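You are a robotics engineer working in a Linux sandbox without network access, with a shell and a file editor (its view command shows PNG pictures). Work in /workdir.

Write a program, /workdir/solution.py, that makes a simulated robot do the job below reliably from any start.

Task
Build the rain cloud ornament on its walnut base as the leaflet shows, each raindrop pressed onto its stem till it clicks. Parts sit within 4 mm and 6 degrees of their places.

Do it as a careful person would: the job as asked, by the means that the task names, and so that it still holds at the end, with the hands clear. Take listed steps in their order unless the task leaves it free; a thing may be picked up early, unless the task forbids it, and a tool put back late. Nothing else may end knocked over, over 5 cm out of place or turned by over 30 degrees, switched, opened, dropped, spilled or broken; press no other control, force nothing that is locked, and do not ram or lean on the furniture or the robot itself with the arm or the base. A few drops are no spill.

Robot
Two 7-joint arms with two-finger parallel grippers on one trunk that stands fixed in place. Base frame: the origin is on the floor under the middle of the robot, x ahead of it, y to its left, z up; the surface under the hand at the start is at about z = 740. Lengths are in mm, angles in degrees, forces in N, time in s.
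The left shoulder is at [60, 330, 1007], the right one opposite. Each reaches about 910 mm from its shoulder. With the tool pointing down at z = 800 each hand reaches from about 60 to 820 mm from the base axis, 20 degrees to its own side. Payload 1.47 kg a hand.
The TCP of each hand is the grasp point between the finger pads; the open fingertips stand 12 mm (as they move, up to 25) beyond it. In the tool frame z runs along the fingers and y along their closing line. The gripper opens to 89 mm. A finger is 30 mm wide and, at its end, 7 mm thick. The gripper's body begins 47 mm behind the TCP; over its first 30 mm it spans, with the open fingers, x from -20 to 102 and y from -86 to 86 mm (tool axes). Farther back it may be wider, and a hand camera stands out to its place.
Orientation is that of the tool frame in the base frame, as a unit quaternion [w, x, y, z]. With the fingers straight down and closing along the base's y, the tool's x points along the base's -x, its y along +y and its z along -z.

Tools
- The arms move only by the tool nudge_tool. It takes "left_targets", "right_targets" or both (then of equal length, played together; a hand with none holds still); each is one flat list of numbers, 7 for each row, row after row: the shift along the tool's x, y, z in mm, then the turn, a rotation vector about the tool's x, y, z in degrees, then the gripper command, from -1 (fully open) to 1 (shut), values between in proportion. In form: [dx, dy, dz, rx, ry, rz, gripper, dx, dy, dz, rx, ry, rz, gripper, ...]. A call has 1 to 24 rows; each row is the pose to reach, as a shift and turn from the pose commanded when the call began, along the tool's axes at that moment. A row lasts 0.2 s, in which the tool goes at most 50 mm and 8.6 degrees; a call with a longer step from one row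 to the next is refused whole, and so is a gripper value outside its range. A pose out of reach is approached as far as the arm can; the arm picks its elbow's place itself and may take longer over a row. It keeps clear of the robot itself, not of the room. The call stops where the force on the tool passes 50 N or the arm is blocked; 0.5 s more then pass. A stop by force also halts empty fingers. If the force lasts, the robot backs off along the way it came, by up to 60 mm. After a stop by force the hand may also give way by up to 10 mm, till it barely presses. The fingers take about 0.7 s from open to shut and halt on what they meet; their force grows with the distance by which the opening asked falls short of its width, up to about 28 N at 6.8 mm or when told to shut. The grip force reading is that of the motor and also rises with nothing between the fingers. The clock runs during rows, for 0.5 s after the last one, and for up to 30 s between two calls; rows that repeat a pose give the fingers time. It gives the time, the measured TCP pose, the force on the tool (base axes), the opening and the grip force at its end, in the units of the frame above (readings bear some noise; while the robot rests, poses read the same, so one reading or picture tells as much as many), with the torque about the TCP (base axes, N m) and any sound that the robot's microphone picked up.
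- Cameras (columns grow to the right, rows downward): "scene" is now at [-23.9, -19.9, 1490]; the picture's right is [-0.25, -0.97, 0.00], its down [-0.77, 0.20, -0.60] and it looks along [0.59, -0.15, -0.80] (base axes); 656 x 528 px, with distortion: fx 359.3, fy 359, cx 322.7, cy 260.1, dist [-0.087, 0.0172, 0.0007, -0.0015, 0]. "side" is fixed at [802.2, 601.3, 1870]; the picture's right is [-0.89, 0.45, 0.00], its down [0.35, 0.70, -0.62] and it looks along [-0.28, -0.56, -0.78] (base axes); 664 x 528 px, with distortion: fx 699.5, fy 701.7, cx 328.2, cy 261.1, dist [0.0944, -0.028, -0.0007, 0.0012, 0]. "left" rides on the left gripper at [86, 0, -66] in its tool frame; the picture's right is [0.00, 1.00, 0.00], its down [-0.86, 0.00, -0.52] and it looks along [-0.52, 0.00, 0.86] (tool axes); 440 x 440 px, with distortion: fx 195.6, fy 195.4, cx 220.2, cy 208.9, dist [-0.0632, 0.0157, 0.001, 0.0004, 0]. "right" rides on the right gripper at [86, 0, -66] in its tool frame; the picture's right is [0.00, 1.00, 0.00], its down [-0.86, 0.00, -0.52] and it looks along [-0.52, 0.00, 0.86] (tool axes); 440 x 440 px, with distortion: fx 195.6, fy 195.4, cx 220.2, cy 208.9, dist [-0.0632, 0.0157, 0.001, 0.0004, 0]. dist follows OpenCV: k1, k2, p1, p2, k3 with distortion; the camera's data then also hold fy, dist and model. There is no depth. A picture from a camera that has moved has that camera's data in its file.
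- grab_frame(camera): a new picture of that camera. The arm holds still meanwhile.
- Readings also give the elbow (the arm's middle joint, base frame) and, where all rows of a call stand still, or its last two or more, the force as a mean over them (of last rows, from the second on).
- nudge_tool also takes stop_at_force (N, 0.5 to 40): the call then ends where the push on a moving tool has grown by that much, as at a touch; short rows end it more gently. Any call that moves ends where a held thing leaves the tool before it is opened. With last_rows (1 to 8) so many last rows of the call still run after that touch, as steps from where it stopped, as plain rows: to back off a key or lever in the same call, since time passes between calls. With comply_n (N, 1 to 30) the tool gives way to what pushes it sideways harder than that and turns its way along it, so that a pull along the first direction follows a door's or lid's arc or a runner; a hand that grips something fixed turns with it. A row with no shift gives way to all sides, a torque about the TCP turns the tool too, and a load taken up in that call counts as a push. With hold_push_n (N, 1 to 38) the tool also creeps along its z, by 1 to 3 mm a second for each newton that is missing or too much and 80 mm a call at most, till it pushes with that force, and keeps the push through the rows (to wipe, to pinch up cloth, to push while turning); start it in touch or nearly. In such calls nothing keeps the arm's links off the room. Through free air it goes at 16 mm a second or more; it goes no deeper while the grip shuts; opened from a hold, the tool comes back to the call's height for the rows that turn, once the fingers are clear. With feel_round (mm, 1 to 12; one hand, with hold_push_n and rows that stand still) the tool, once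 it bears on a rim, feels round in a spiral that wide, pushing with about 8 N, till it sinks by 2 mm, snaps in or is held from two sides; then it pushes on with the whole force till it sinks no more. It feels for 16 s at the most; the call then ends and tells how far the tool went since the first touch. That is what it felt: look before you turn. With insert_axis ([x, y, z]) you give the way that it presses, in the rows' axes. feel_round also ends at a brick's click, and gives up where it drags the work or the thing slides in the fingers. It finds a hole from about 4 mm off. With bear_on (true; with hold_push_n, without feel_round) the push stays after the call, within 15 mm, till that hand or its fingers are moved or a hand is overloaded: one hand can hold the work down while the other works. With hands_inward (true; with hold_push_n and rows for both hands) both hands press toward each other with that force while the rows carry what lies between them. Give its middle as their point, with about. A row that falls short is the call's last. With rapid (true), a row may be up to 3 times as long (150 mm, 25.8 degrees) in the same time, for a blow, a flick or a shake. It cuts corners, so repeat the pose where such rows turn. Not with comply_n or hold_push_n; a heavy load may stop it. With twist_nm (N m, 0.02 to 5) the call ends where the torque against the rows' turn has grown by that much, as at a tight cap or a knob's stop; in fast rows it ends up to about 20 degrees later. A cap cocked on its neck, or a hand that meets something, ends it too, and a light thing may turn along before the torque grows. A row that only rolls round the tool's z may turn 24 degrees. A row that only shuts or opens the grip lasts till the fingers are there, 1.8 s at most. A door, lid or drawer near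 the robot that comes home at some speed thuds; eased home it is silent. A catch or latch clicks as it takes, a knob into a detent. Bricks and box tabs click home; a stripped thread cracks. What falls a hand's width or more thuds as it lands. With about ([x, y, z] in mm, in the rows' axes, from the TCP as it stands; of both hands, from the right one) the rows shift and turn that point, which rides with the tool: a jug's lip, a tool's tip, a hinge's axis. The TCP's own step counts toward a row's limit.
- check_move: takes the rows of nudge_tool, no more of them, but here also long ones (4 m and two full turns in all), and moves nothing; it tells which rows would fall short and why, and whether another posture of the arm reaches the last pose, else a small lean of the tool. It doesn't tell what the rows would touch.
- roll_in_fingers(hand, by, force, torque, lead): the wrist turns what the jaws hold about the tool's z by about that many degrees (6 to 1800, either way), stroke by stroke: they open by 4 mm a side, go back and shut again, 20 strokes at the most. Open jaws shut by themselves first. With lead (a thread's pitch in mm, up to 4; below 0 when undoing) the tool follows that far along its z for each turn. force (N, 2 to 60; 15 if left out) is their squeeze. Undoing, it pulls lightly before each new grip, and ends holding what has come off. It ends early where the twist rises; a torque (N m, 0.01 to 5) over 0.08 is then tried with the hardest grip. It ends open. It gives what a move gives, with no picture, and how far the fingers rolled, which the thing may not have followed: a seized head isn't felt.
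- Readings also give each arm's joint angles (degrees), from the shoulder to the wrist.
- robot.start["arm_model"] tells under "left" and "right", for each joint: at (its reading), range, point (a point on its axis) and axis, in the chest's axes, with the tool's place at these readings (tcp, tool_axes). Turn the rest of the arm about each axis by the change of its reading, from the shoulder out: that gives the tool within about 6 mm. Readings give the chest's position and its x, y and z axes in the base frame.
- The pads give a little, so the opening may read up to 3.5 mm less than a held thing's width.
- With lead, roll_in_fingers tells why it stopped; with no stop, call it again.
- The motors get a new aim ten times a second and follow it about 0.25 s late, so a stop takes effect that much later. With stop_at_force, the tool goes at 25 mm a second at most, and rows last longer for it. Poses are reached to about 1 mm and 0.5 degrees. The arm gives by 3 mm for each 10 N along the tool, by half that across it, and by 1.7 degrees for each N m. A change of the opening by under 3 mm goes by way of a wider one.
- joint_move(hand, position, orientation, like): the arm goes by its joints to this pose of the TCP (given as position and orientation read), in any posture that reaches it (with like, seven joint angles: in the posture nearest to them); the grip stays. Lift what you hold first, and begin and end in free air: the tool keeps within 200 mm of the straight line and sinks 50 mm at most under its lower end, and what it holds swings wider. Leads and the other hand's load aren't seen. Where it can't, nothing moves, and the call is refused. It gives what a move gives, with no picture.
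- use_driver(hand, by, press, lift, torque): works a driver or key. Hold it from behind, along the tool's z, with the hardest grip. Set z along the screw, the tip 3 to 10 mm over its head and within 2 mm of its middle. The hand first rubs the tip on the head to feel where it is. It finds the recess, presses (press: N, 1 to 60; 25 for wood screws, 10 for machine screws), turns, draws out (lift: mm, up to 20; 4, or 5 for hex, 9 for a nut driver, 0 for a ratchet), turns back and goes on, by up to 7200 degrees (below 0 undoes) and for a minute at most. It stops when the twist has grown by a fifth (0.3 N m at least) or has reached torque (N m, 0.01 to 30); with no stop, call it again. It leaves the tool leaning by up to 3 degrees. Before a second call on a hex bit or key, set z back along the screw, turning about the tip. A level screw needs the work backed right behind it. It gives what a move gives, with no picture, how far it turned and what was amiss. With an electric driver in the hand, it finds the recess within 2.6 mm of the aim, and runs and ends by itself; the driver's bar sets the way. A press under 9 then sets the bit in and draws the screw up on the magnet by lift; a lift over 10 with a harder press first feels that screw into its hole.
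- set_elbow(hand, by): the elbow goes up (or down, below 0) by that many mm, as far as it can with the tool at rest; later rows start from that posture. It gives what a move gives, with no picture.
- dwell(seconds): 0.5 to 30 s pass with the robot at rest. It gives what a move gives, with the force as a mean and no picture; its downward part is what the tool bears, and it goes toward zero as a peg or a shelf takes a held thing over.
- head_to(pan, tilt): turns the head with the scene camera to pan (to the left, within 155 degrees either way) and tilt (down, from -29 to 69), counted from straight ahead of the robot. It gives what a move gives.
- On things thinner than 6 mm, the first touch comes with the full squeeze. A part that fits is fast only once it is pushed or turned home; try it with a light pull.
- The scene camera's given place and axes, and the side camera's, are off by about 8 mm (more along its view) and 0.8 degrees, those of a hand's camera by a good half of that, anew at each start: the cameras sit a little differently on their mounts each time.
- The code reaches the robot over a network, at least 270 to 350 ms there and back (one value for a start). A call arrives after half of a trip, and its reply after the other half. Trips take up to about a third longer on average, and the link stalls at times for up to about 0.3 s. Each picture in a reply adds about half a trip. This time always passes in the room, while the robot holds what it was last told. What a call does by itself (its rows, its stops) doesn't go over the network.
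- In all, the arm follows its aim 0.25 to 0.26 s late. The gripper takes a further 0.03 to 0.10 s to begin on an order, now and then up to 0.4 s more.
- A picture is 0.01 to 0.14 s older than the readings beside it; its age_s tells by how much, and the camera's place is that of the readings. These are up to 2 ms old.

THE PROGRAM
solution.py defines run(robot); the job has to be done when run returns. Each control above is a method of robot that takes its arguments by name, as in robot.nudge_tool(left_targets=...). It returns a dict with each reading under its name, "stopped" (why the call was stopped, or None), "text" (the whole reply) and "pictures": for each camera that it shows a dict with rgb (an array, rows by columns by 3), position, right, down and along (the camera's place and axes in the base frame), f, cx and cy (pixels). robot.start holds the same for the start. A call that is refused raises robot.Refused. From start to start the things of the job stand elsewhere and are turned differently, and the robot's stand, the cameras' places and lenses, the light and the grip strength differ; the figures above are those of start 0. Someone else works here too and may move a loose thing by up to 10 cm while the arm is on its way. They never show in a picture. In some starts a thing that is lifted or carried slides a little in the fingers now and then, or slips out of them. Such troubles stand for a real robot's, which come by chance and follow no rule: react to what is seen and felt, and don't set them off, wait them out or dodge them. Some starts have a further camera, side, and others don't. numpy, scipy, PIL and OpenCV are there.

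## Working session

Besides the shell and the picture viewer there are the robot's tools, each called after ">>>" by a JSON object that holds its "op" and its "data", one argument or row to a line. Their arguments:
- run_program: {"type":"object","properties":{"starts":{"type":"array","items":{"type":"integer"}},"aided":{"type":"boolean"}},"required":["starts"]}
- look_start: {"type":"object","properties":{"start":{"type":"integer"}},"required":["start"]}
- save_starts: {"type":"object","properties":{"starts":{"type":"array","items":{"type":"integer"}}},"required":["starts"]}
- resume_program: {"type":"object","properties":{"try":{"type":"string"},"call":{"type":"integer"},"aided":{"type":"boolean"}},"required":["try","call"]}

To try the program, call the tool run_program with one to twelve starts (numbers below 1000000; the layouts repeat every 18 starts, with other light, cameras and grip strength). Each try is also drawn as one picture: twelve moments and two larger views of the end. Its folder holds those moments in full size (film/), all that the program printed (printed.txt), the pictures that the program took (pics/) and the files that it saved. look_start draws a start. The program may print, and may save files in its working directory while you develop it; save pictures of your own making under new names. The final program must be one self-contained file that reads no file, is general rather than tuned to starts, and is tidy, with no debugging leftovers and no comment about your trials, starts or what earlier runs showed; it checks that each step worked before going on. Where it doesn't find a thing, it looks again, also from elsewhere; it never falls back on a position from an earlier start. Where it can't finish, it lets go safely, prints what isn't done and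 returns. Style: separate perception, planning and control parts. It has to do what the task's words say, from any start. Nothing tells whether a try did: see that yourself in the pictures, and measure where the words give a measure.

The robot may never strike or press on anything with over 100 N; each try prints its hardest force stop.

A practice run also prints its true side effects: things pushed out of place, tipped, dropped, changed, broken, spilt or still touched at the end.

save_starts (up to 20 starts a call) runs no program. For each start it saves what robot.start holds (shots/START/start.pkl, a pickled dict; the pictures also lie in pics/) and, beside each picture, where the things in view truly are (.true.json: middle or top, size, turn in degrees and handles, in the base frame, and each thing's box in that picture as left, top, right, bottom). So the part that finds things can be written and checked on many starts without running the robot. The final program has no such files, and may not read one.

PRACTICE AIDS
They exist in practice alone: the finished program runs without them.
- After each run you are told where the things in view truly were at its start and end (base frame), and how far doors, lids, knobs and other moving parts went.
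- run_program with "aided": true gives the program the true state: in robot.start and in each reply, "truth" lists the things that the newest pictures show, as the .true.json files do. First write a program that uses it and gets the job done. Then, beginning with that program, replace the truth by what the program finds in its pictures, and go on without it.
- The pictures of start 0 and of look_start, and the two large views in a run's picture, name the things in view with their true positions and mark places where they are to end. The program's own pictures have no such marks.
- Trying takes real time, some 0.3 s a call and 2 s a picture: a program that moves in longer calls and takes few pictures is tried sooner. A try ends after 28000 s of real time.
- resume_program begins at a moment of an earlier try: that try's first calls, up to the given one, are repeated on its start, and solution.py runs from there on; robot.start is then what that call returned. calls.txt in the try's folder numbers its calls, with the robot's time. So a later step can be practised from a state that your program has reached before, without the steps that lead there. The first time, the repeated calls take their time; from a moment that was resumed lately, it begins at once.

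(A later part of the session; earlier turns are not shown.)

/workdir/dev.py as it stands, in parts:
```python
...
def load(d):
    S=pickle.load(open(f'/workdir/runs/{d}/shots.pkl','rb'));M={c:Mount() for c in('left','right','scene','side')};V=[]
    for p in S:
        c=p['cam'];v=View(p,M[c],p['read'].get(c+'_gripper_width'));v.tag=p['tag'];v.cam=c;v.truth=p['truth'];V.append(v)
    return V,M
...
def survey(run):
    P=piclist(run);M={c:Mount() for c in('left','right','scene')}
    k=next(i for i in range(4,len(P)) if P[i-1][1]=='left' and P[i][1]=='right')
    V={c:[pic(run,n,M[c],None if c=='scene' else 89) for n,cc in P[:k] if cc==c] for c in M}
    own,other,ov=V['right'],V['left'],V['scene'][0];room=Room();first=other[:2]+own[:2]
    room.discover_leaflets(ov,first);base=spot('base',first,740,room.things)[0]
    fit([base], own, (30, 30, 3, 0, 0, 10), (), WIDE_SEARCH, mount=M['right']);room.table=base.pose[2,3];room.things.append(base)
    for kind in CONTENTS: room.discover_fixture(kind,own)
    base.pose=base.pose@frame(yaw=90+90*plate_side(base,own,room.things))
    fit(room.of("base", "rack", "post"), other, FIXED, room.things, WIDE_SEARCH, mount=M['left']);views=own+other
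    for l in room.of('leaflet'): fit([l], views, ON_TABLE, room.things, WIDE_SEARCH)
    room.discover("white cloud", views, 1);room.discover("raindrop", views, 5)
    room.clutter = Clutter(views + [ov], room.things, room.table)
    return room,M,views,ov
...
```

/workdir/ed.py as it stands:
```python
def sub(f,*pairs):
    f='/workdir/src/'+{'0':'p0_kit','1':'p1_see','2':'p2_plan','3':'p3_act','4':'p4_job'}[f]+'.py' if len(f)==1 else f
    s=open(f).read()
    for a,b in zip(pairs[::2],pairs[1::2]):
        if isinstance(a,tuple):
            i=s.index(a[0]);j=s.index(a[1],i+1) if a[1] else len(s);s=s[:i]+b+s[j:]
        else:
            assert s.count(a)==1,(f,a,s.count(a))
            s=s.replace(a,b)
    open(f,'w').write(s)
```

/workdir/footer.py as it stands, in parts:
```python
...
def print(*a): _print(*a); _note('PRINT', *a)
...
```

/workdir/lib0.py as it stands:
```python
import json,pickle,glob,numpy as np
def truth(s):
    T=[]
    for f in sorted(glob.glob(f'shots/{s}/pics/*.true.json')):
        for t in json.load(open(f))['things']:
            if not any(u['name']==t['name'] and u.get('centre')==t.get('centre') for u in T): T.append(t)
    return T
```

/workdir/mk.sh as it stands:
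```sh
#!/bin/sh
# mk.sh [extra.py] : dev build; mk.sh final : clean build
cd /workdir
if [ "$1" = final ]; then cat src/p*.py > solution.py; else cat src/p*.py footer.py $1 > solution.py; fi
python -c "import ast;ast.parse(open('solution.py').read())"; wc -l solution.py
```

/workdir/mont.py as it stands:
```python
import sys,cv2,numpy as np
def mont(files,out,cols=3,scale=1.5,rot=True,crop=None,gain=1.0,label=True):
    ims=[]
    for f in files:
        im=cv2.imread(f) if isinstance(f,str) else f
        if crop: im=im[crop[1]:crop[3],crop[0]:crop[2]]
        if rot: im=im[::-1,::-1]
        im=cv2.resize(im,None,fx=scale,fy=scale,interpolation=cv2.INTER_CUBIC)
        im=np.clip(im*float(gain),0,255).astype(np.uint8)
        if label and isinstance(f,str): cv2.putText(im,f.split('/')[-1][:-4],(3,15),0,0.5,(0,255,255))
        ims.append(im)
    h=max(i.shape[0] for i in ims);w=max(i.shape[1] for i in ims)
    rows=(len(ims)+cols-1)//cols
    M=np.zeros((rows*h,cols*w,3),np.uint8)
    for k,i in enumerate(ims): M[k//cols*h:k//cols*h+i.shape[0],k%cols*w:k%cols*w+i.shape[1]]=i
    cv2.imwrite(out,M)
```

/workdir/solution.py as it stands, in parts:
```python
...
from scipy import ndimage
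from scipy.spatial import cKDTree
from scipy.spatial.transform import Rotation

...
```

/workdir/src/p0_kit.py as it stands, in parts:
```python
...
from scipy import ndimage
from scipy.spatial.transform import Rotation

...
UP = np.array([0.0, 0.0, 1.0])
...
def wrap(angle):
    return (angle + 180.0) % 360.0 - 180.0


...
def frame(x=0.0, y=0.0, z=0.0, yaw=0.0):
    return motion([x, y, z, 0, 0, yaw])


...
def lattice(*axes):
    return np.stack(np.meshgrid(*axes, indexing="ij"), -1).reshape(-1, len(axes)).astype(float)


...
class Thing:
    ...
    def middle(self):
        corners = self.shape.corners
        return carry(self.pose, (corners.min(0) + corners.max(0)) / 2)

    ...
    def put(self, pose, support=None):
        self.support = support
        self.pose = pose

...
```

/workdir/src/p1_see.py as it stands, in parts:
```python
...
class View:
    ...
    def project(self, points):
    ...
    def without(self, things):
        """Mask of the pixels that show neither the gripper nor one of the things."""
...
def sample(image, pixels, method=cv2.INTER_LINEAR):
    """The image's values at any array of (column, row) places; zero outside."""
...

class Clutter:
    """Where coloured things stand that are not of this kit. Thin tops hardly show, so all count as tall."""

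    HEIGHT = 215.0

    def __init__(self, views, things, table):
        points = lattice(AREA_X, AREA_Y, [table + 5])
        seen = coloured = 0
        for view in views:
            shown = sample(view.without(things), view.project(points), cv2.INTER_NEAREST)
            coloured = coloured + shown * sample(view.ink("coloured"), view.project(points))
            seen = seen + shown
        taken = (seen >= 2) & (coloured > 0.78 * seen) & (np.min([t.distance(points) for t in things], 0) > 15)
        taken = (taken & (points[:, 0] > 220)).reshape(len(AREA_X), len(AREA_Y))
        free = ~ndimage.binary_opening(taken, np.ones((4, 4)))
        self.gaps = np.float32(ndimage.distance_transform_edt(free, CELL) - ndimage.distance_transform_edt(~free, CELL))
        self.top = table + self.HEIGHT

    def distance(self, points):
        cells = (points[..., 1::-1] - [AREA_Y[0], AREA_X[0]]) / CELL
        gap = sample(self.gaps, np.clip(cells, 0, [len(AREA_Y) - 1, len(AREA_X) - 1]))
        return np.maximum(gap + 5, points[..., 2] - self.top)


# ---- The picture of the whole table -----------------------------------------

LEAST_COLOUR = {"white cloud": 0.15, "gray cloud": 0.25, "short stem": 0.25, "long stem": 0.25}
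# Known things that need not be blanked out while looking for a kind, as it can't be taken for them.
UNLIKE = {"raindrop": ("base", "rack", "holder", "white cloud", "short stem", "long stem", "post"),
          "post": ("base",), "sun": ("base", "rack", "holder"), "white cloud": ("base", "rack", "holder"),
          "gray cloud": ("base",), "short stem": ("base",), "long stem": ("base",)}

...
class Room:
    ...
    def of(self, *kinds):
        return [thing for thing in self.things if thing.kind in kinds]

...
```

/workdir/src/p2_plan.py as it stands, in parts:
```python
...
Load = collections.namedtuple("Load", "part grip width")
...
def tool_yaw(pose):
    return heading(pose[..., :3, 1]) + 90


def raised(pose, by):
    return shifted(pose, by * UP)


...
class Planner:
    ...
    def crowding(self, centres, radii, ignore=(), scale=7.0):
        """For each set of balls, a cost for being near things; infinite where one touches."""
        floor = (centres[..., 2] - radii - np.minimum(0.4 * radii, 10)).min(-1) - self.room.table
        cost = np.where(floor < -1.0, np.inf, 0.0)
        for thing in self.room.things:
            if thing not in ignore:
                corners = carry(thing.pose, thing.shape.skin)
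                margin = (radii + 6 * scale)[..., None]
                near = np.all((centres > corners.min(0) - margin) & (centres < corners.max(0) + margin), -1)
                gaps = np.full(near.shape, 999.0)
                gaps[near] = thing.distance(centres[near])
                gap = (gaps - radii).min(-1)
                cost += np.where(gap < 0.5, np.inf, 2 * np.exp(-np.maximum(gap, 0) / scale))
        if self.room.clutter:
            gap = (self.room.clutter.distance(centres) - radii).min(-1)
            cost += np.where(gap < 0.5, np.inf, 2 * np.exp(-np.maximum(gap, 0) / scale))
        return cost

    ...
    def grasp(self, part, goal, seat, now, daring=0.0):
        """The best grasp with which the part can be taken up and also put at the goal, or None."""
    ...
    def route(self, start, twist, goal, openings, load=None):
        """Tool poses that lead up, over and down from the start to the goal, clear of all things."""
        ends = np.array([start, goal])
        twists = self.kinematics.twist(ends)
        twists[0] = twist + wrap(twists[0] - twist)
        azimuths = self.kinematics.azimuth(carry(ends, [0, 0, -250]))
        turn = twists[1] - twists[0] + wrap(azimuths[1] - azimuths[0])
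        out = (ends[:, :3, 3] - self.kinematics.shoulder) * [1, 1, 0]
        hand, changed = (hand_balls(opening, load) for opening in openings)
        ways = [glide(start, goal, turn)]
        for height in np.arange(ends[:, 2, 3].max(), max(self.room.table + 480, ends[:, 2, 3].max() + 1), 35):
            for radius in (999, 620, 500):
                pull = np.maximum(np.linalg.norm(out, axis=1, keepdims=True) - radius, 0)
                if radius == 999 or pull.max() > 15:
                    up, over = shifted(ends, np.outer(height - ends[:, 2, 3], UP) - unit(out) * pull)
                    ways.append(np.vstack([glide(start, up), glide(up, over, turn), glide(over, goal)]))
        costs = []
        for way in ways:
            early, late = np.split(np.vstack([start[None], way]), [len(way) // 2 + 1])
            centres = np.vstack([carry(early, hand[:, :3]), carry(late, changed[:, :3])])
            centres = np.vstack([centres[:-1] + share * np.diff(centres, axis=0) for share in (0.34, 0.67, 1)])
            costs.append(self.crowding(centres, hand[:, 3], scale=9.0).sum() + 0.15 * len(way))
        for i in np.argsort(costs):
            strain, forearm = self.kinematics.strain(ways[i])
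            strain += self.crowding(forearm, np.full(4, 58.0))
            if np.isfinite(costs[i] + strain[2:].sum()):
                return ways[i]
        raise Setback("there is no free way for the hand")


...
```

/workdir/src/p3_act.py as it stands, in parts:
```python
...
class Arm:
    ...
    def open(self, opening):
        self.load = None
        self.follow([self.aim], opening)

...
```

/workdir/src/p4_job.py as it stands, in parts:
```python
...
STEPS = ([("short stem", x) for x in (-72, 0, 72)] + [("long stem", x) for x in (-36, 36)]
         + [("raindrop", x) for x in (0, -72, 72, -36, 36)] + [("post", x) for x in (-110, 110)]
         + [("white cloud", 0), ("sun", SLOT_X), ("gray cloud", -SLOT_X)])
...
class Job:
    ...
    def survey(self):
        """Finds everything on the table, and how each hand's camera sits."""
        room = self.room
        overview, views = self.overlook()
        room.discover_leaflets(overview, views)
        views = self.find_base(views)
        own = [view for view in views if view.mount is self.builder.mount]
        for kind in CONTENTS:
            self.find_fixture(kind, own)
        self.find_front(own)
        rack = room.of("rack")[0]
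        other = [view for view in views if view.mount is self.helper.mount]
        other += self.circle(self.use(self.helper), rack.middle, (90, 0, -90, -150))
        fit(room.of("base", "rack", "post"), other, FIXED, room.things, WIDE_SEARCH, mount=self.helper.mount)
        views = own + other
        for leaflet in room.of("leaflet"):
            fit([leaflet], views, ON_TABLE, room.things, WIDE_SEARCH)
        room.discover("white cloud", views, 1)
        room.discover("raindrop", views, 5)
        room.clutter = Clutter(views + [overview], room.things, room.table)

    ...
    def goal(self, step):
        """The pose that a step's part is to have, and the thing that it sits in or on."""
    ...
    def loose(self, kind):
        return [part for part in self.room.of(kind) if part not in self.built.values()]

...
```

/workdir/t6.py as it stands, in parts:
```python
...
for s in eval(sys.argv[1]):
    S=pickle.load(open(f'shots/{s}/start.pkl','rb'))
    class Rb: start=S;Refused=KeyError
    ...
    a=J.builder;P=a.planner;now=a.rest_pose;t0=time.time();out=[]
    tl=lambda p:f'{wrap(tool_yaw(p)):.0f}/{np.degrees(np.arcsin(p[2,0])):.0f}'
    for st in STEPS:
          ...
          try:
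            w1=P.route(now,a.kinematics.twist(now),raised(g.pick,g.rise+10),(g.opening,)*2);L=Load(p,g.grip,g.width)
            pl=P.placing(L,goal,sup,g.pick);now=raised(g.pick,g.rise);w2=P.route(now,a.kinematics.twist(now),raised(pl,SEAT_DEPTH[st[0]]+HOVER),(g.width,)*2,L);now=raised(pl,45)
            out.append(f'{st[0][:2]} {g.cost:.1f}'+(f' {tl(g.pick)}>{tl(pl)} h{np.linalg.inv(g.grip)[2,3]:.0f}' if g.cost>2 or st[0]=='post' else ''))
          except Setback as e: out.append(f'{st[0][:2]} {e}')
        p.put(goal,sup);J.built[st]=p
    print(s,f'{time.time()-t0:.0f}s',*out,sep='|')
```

```bash
cd /workdir && cat > t9.py <<'EOF'
from dev import *
tl=lambda p:f'{wrap(tool_yaw(p)):.0f}/{np.degrees(np.arcsin(p[2,0])):.0f}'
for s in (7,8,10,11,13,5):
    S=pickle.load(open(f'shots/{s}/start.pkl','rb'))
    class Rb: start=S;Refused=KeyError
    J=Job(Rb);R=J.room;R.__dict__.update(survey(f'00{8 if s==5 else 9}_start{s}')[0].__dict__);J.base=R.of('base')[0]
    for st in STEPS[:5]: p=J.loose(st[0])[0];p.put(*J.goal(st));J.built[st]=p
    C=R.clutter
    for p in R.of('raindrop'):
        if p.middle[0]<660 or p.middle[1]<-100: continue
        o=[]
        for top in (955,860,740):
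            C.top=top
            for a in J.arms:
                g=a.planner.grasp(p,frame(330,0,740),None,a.rest_pose);o.append(g and f'{g.cost:.1f} {tl(g.pick)}')
        print(s,p.middle[:2].round(),o)
EOF
python t9.py
```

```text
7 [746. 181.] ['1.3 -105/-15', None, '0.6 15/7', None, '0.5 -30/7', None]
8 [677. 177.] ['4.0 -14/-15', None, '3.5 -59/-15', None, '1.5 -74/0', '4.1 -14/53']
10 [778. -36.] ['3.0 -28/22', '1.8 62/30', '3.0 -28/22', '1.8 62/30', '3.0 -28/22', '1.8 62/30']
10 [730.  86.] ['6.8 61/-7', None, '5.8 61/-7', None, '5.5 61/-7', None]
11 [750. 146.] [None, None, '1.6 -90/7', None, '1.0 -75/22', None]
13 [710.  96.] ['0.8 -43/0', '2.2 92/45', '0.8 -43/0', '2.2 92/45', '0.8 -43/0', '2.2 92/45']
13 [714. -63.] ['1.3 16/23', '0.6 76/8', '1.3 16/23', '0.6 76/8', '1.3 16/23', '0.6 76/8']Traceback (most recent call last):
  File "/workdir/t9.py", line 6, in <module>
    J=Job(Rb);R=J.room;R.__dict__.update(survey(f'00{8 if s==5 else 9}_start{s}')[0].__dict__);J.base=R.of('base')[0]
                                         ~~~~~~^^^^^^^^^^^^^^^^^^^^^^^^^^^^^^^^^^
  File "/workdir/dev.py", line 39, in survey
    own,other,ov=V['right'],V['left'],V['scene'][0];room=Room();first=other[:2]+own[:2]
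                                      ~~~~~~~~~~^^^
IndexError: list index out of range
```

```bash
cd /workdir && cat > e1.py <<'EOF'
from ed import sub
sub('0',"from scipy.spatial.transform","from scipy.spatial import cKDTree\nfrom scipy.spatial.transform")
sub('1',('class Clutter:','# ---- The picture of the whole'),'''class Clutter:
    """Coloured things that are not of this kit: the ground they cover, and their bulk as carved out of many views."""

    CUBE, HEIGHT = 8.0, 210.0

    def __init__(self, views, things, table):
        xs, ys = np.arange(220, 960, self.CUBE), np.arange(-900, 800, self.CUBE)
        ground = lattice(xs, ys, [table + 5])
        looks = [(view, view.without(things), view.ink("coloured")) for view in views]
        seen = sum(sample(mask, view.project(ground), cv2.INTER_NEAREST) for view, mask, _ in looks)
        coloured = sum(sample(mask * ink, view.project(ground)) for view, mask, ink in looks)
        covered = (seen >= 2) & (coloured > 0.78 * seen) & (np.min([t.distance(ground) for t in things], 0) > 15)
        ground = ground[ndimage.binary_opening(covered.reshape(len(xs), len(ys)), np.ones((2, 2))).ravel()]
        cubes = (ground[:, None] + np.outer(np.arange(0, self.HEIGHT, self.CUBE), UP)).reshape(-1, 3)
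        for view, mask, ink in looks:
            empty = mask & (cv2.dilate(ink, np.ones((7, 7))) < 0.3)
            cubes = cubes[sample(empty, view.project(cubes), cv2.INTER_NEAREST) == 0]
        self.ground = cKDTree(np.vstack([ground[:, :2], [0, 0]]))
        self.bulk = cKDTree(np.vstack([ground, cubes, [0, 0, 0]]))
        self.top = table + self.HEIGHT

    def distance(self, points):
        return np.minimum(self.bulk.query(points, distance_upper_bound=120)[0], 120) - self.CUBE

    def headroom(self, points):
        """Like distance, but as if all were tall: thin tops hardly show."""
        beside = np.minimum(self.ground.query(points[..., :2], distance_upper_bound=120)[0], 120) - self.CUBE
        return np.maximum(beside, points[..., 2] - self.top)


''')
sub('2','''            cost += np.where(gap < 0.5, np.inf, 2 * np.exp(-np.maximum(gap, 0) / scale))
        return cost''','''            cost += np.where(gap < 0.5, np.inf, np.exp(-np.maximum(gap, 0) / scale))
            cost += np.exp(-np.maximum((self.room.clutter.headroom(centres) - radii).min(-1), 0) / scale)
        return cost''')
sub('4',"Clutter(views + [overview]","Clutter(views")
sub('dev.py',"Clutter(views + [ov]","Clutter(views")
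sub('t6.py',"L=Load(p,g.grip,g.width)\n","L=Load(p,g.grip,g.width);R.things.remove(p)\n","p.put(goal,sup);J.built[st]=p","p.put(goal,sup);J.built[st]=p;p in R.things or R.things.append(p)")
EOF
python e1.py; (python t6.py 0,1,2,3,6,7 & python t6.py 8,10,11,13,14,15; wait)
```

```text
8|17s|sh 1.3|sh 1.1|sh 1.2|lo 1.5|lo 1.3|ra 0.6|ra 0.6|ra 0.6|ra 0.6|ra HELP None 3.0|po 0.8 135/-30>94/-30 h104|po there is no free way for the hand|wh 0.4|su 0.2|gr 0.5
10|15s|sh 1.4|sh 1.3|sh 1.3|lo 1.7|lo 1.5|ra 0.7|ra 0.7|ra 0.9|ra 2.1 62/30>94/30 h30|ra HELP None 7.1|po 0.8 135/-30>94/-30 h104|po 1.0 -105/-30>-86/-30 h104|wh 0.4|su 0.2|gr 0.7
11|15s|sh 1.4|sh 1.1|sh 1.2|lo 1.9|lo 1.7|ra 0.7|ra 0.6|ra 0.8|ra 1.2|ra HELP None 2.4|po 1.0 150/-30>116/-30 h104|po 1.1 180/-30>146/-30 h104|wh 0.5|su 0.3|gr 0.4
13|20s|sh 1.3|sh 1.1|sh 1.2|lo 1.5|lo 1.3|ra 0.6|ra 0.7|ra 0.8|ra 0.8|ra 2.3 92/45>90/45 h30|po 0.8 135/-30>90/-30 h104|po there is no free way for the hand|wh 0.4|su 0.2|gr 0.5
14|15s|sh 1.3|sh 1.1|sh 1.2|lo 1.3|lo 1.2|ra 0.6|ra 0.6|ra 0.6|ra 0.6|ra 0.7|po 0.9 -75/-30>-59/-30 h104|po 0.8 -90/-30>-89/-30 h104|wh 0.5|su 0.2|gr 0.5
15|16s|sh 1.3|sh 1.1|sh 1.2|lo 1.5|lo 1.3|ra 0.6|ra 0.6|ra 0.6|ra 0.6|ra 0.8|po 0.8 135/-30>88/-30 h104|po there is no free way for the hand|wh 0.7|su 0.2|gr 0.5
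0|16s|sh 1.4|sh 1.3|sh 1.3|lo 1.5|lo 1.5|ra 0.8|ra 0.6|ra 0.8|ra 0.6|ra 0.7|po 0.9 -75/-30>-63/-30 h104|po 1.0 -90/-30>-18/-30 h104|wh 0.4|su 0.4|gr 0.5
1|17s|sh 1.3|sh 1.1|sh 1.2|lo 1.3|lo 1.2|ra 0.7|ra 0.6|ra 0.8|ra 0.8|ra 1.2|po 0.9 -75/-30>90/-30 h104|po there is no free way for the hand|wh 0.8|su 0.2|gr 0.5
2|17s|sh 1.3|sh 1.1|sh 1.2|lo 1.5|lo 1.3|ra 0.7|ra 0.7|ra 0.6|ra 0.7|ra 0.9|po 0.9 -75/-30>-62/-30 h104|po 0.8 -90/-30>-92/-30 h104|wh 0.5|su 0.2|gr 0.5
3|18s|sh 1.4|sh 1.1|sh 1.2|lo 1.5|lo 1.3|ra 0.7|ra 0.6|ra 0.7|ra 0.6|ra 0.6|po 0.9 -75/-30>-94/-30 h104|po 0.9 -90/-30>-64/-30 h104|wh 0.5|su 0.4|gr 0.6
6|17s|sh 1.4|sh 1.2|sh 1.2|lo 1.6|lo 1.3|ra 0.6|ra 0.7|ra 0.6|ra 0.6|ra 0.8|po 1.0 135/-30>105/-30 h104|po 1.0 -90/-30>-75/-30 h104|wh 0.6|su 0.3|gr 0.5
7|16s|sh 1.3|sh 1.1|sh 1.2|lo 1.6|lo 1.3|ra 0.6|ra 0.7|ra 0.7|ra 0.8|ra HELP None 0.9|po 0.8 150/-30>149/-30 h104|po there is no free way for the hand|wh 0.5|su 0.2|gr 0.4
```

```bash
cd /workdir && cat > e1.py <<'EOF'
from ed import sub
sub('2',('''            centres = np.vstack([centres[:-1] + share''','''        for i in np.argsort(costs)'''),'''            cost = sum(self.crowding(centres[:-1] + share * np.diff(centres, axis=0), hand[:, 3], scale=9.0)
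                       for share in (0.34, 0.67, 1))
            cost[:min(np.isfinite(cost).argmax(), 3)] = 50  # the hand may have to get out of a tight spot first
            costs.append(cost.sum() + 0.15 * len(way))
''')
sub('t6.py',"now=raised(pl,45)","now=raised(pl,120 if st[0]=='post' else 45)")
EOF
python e1.py; ./mk.sh; (python t6.py 8,7 & python mock.py 11 2; wait); grep -c . /tmp/notes.txt; grep -A6 -m1 TAKE /tmp/notes.txt
```

```text
1753 solution.py
short stem at +0 mm: the short stem slipped out of the fingers
The ornament is built.
t 496.2999999999897 cpu 35
8|19s|sh 1.3|sh 1.1|sh 1.2|lo 1.5|lo 1.3|ra 0.6|ra 0.6|ra 0.6|ra 0.6|ra HELP None 3.0|po 0.8 135/-30>94/-30 h104|po 0.9 -90/-30>-86/-30 h104|wh 0.3|su 0.2|gr 0.4
7|19s|sh 1.3|sh 1.1|sh 1.2|lo 1.6|lo 1.3|ra 0.6|ra 0.7|ra 0.7|ra 0.8|ra HELP None 0.9|po 0.8 150/-30>149/-30 h104|po 1.0 -90/-30>-91/-30 h104|wh 0.5|su 0.2|gr 0.4
124
34 t64 TAKE r short stem [646.  50. 803.] yaw0 tilt7 cost1.4
38 t76 track rack True 0.92 [-0.3  0.  -0.1] true-est None
40 t79 feel 4 [-0.  0.  0.] [0, 0, 0] 
45 t86 inhand [ 0.  -0.3 -0.3] [-0.3 -0.   0. ]
45 t86 track base True 1.00 [-0.4 -0.2  0. ] true-est None
48 t90 feel 3 [0.  0.  1.5] [0, 0, 0] stop
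51 t93 SEATED ('short stem', -72) [ 464. -139.  848.] yaw-4 tilt8 [ 0  0  0  0  0  0 31]
```

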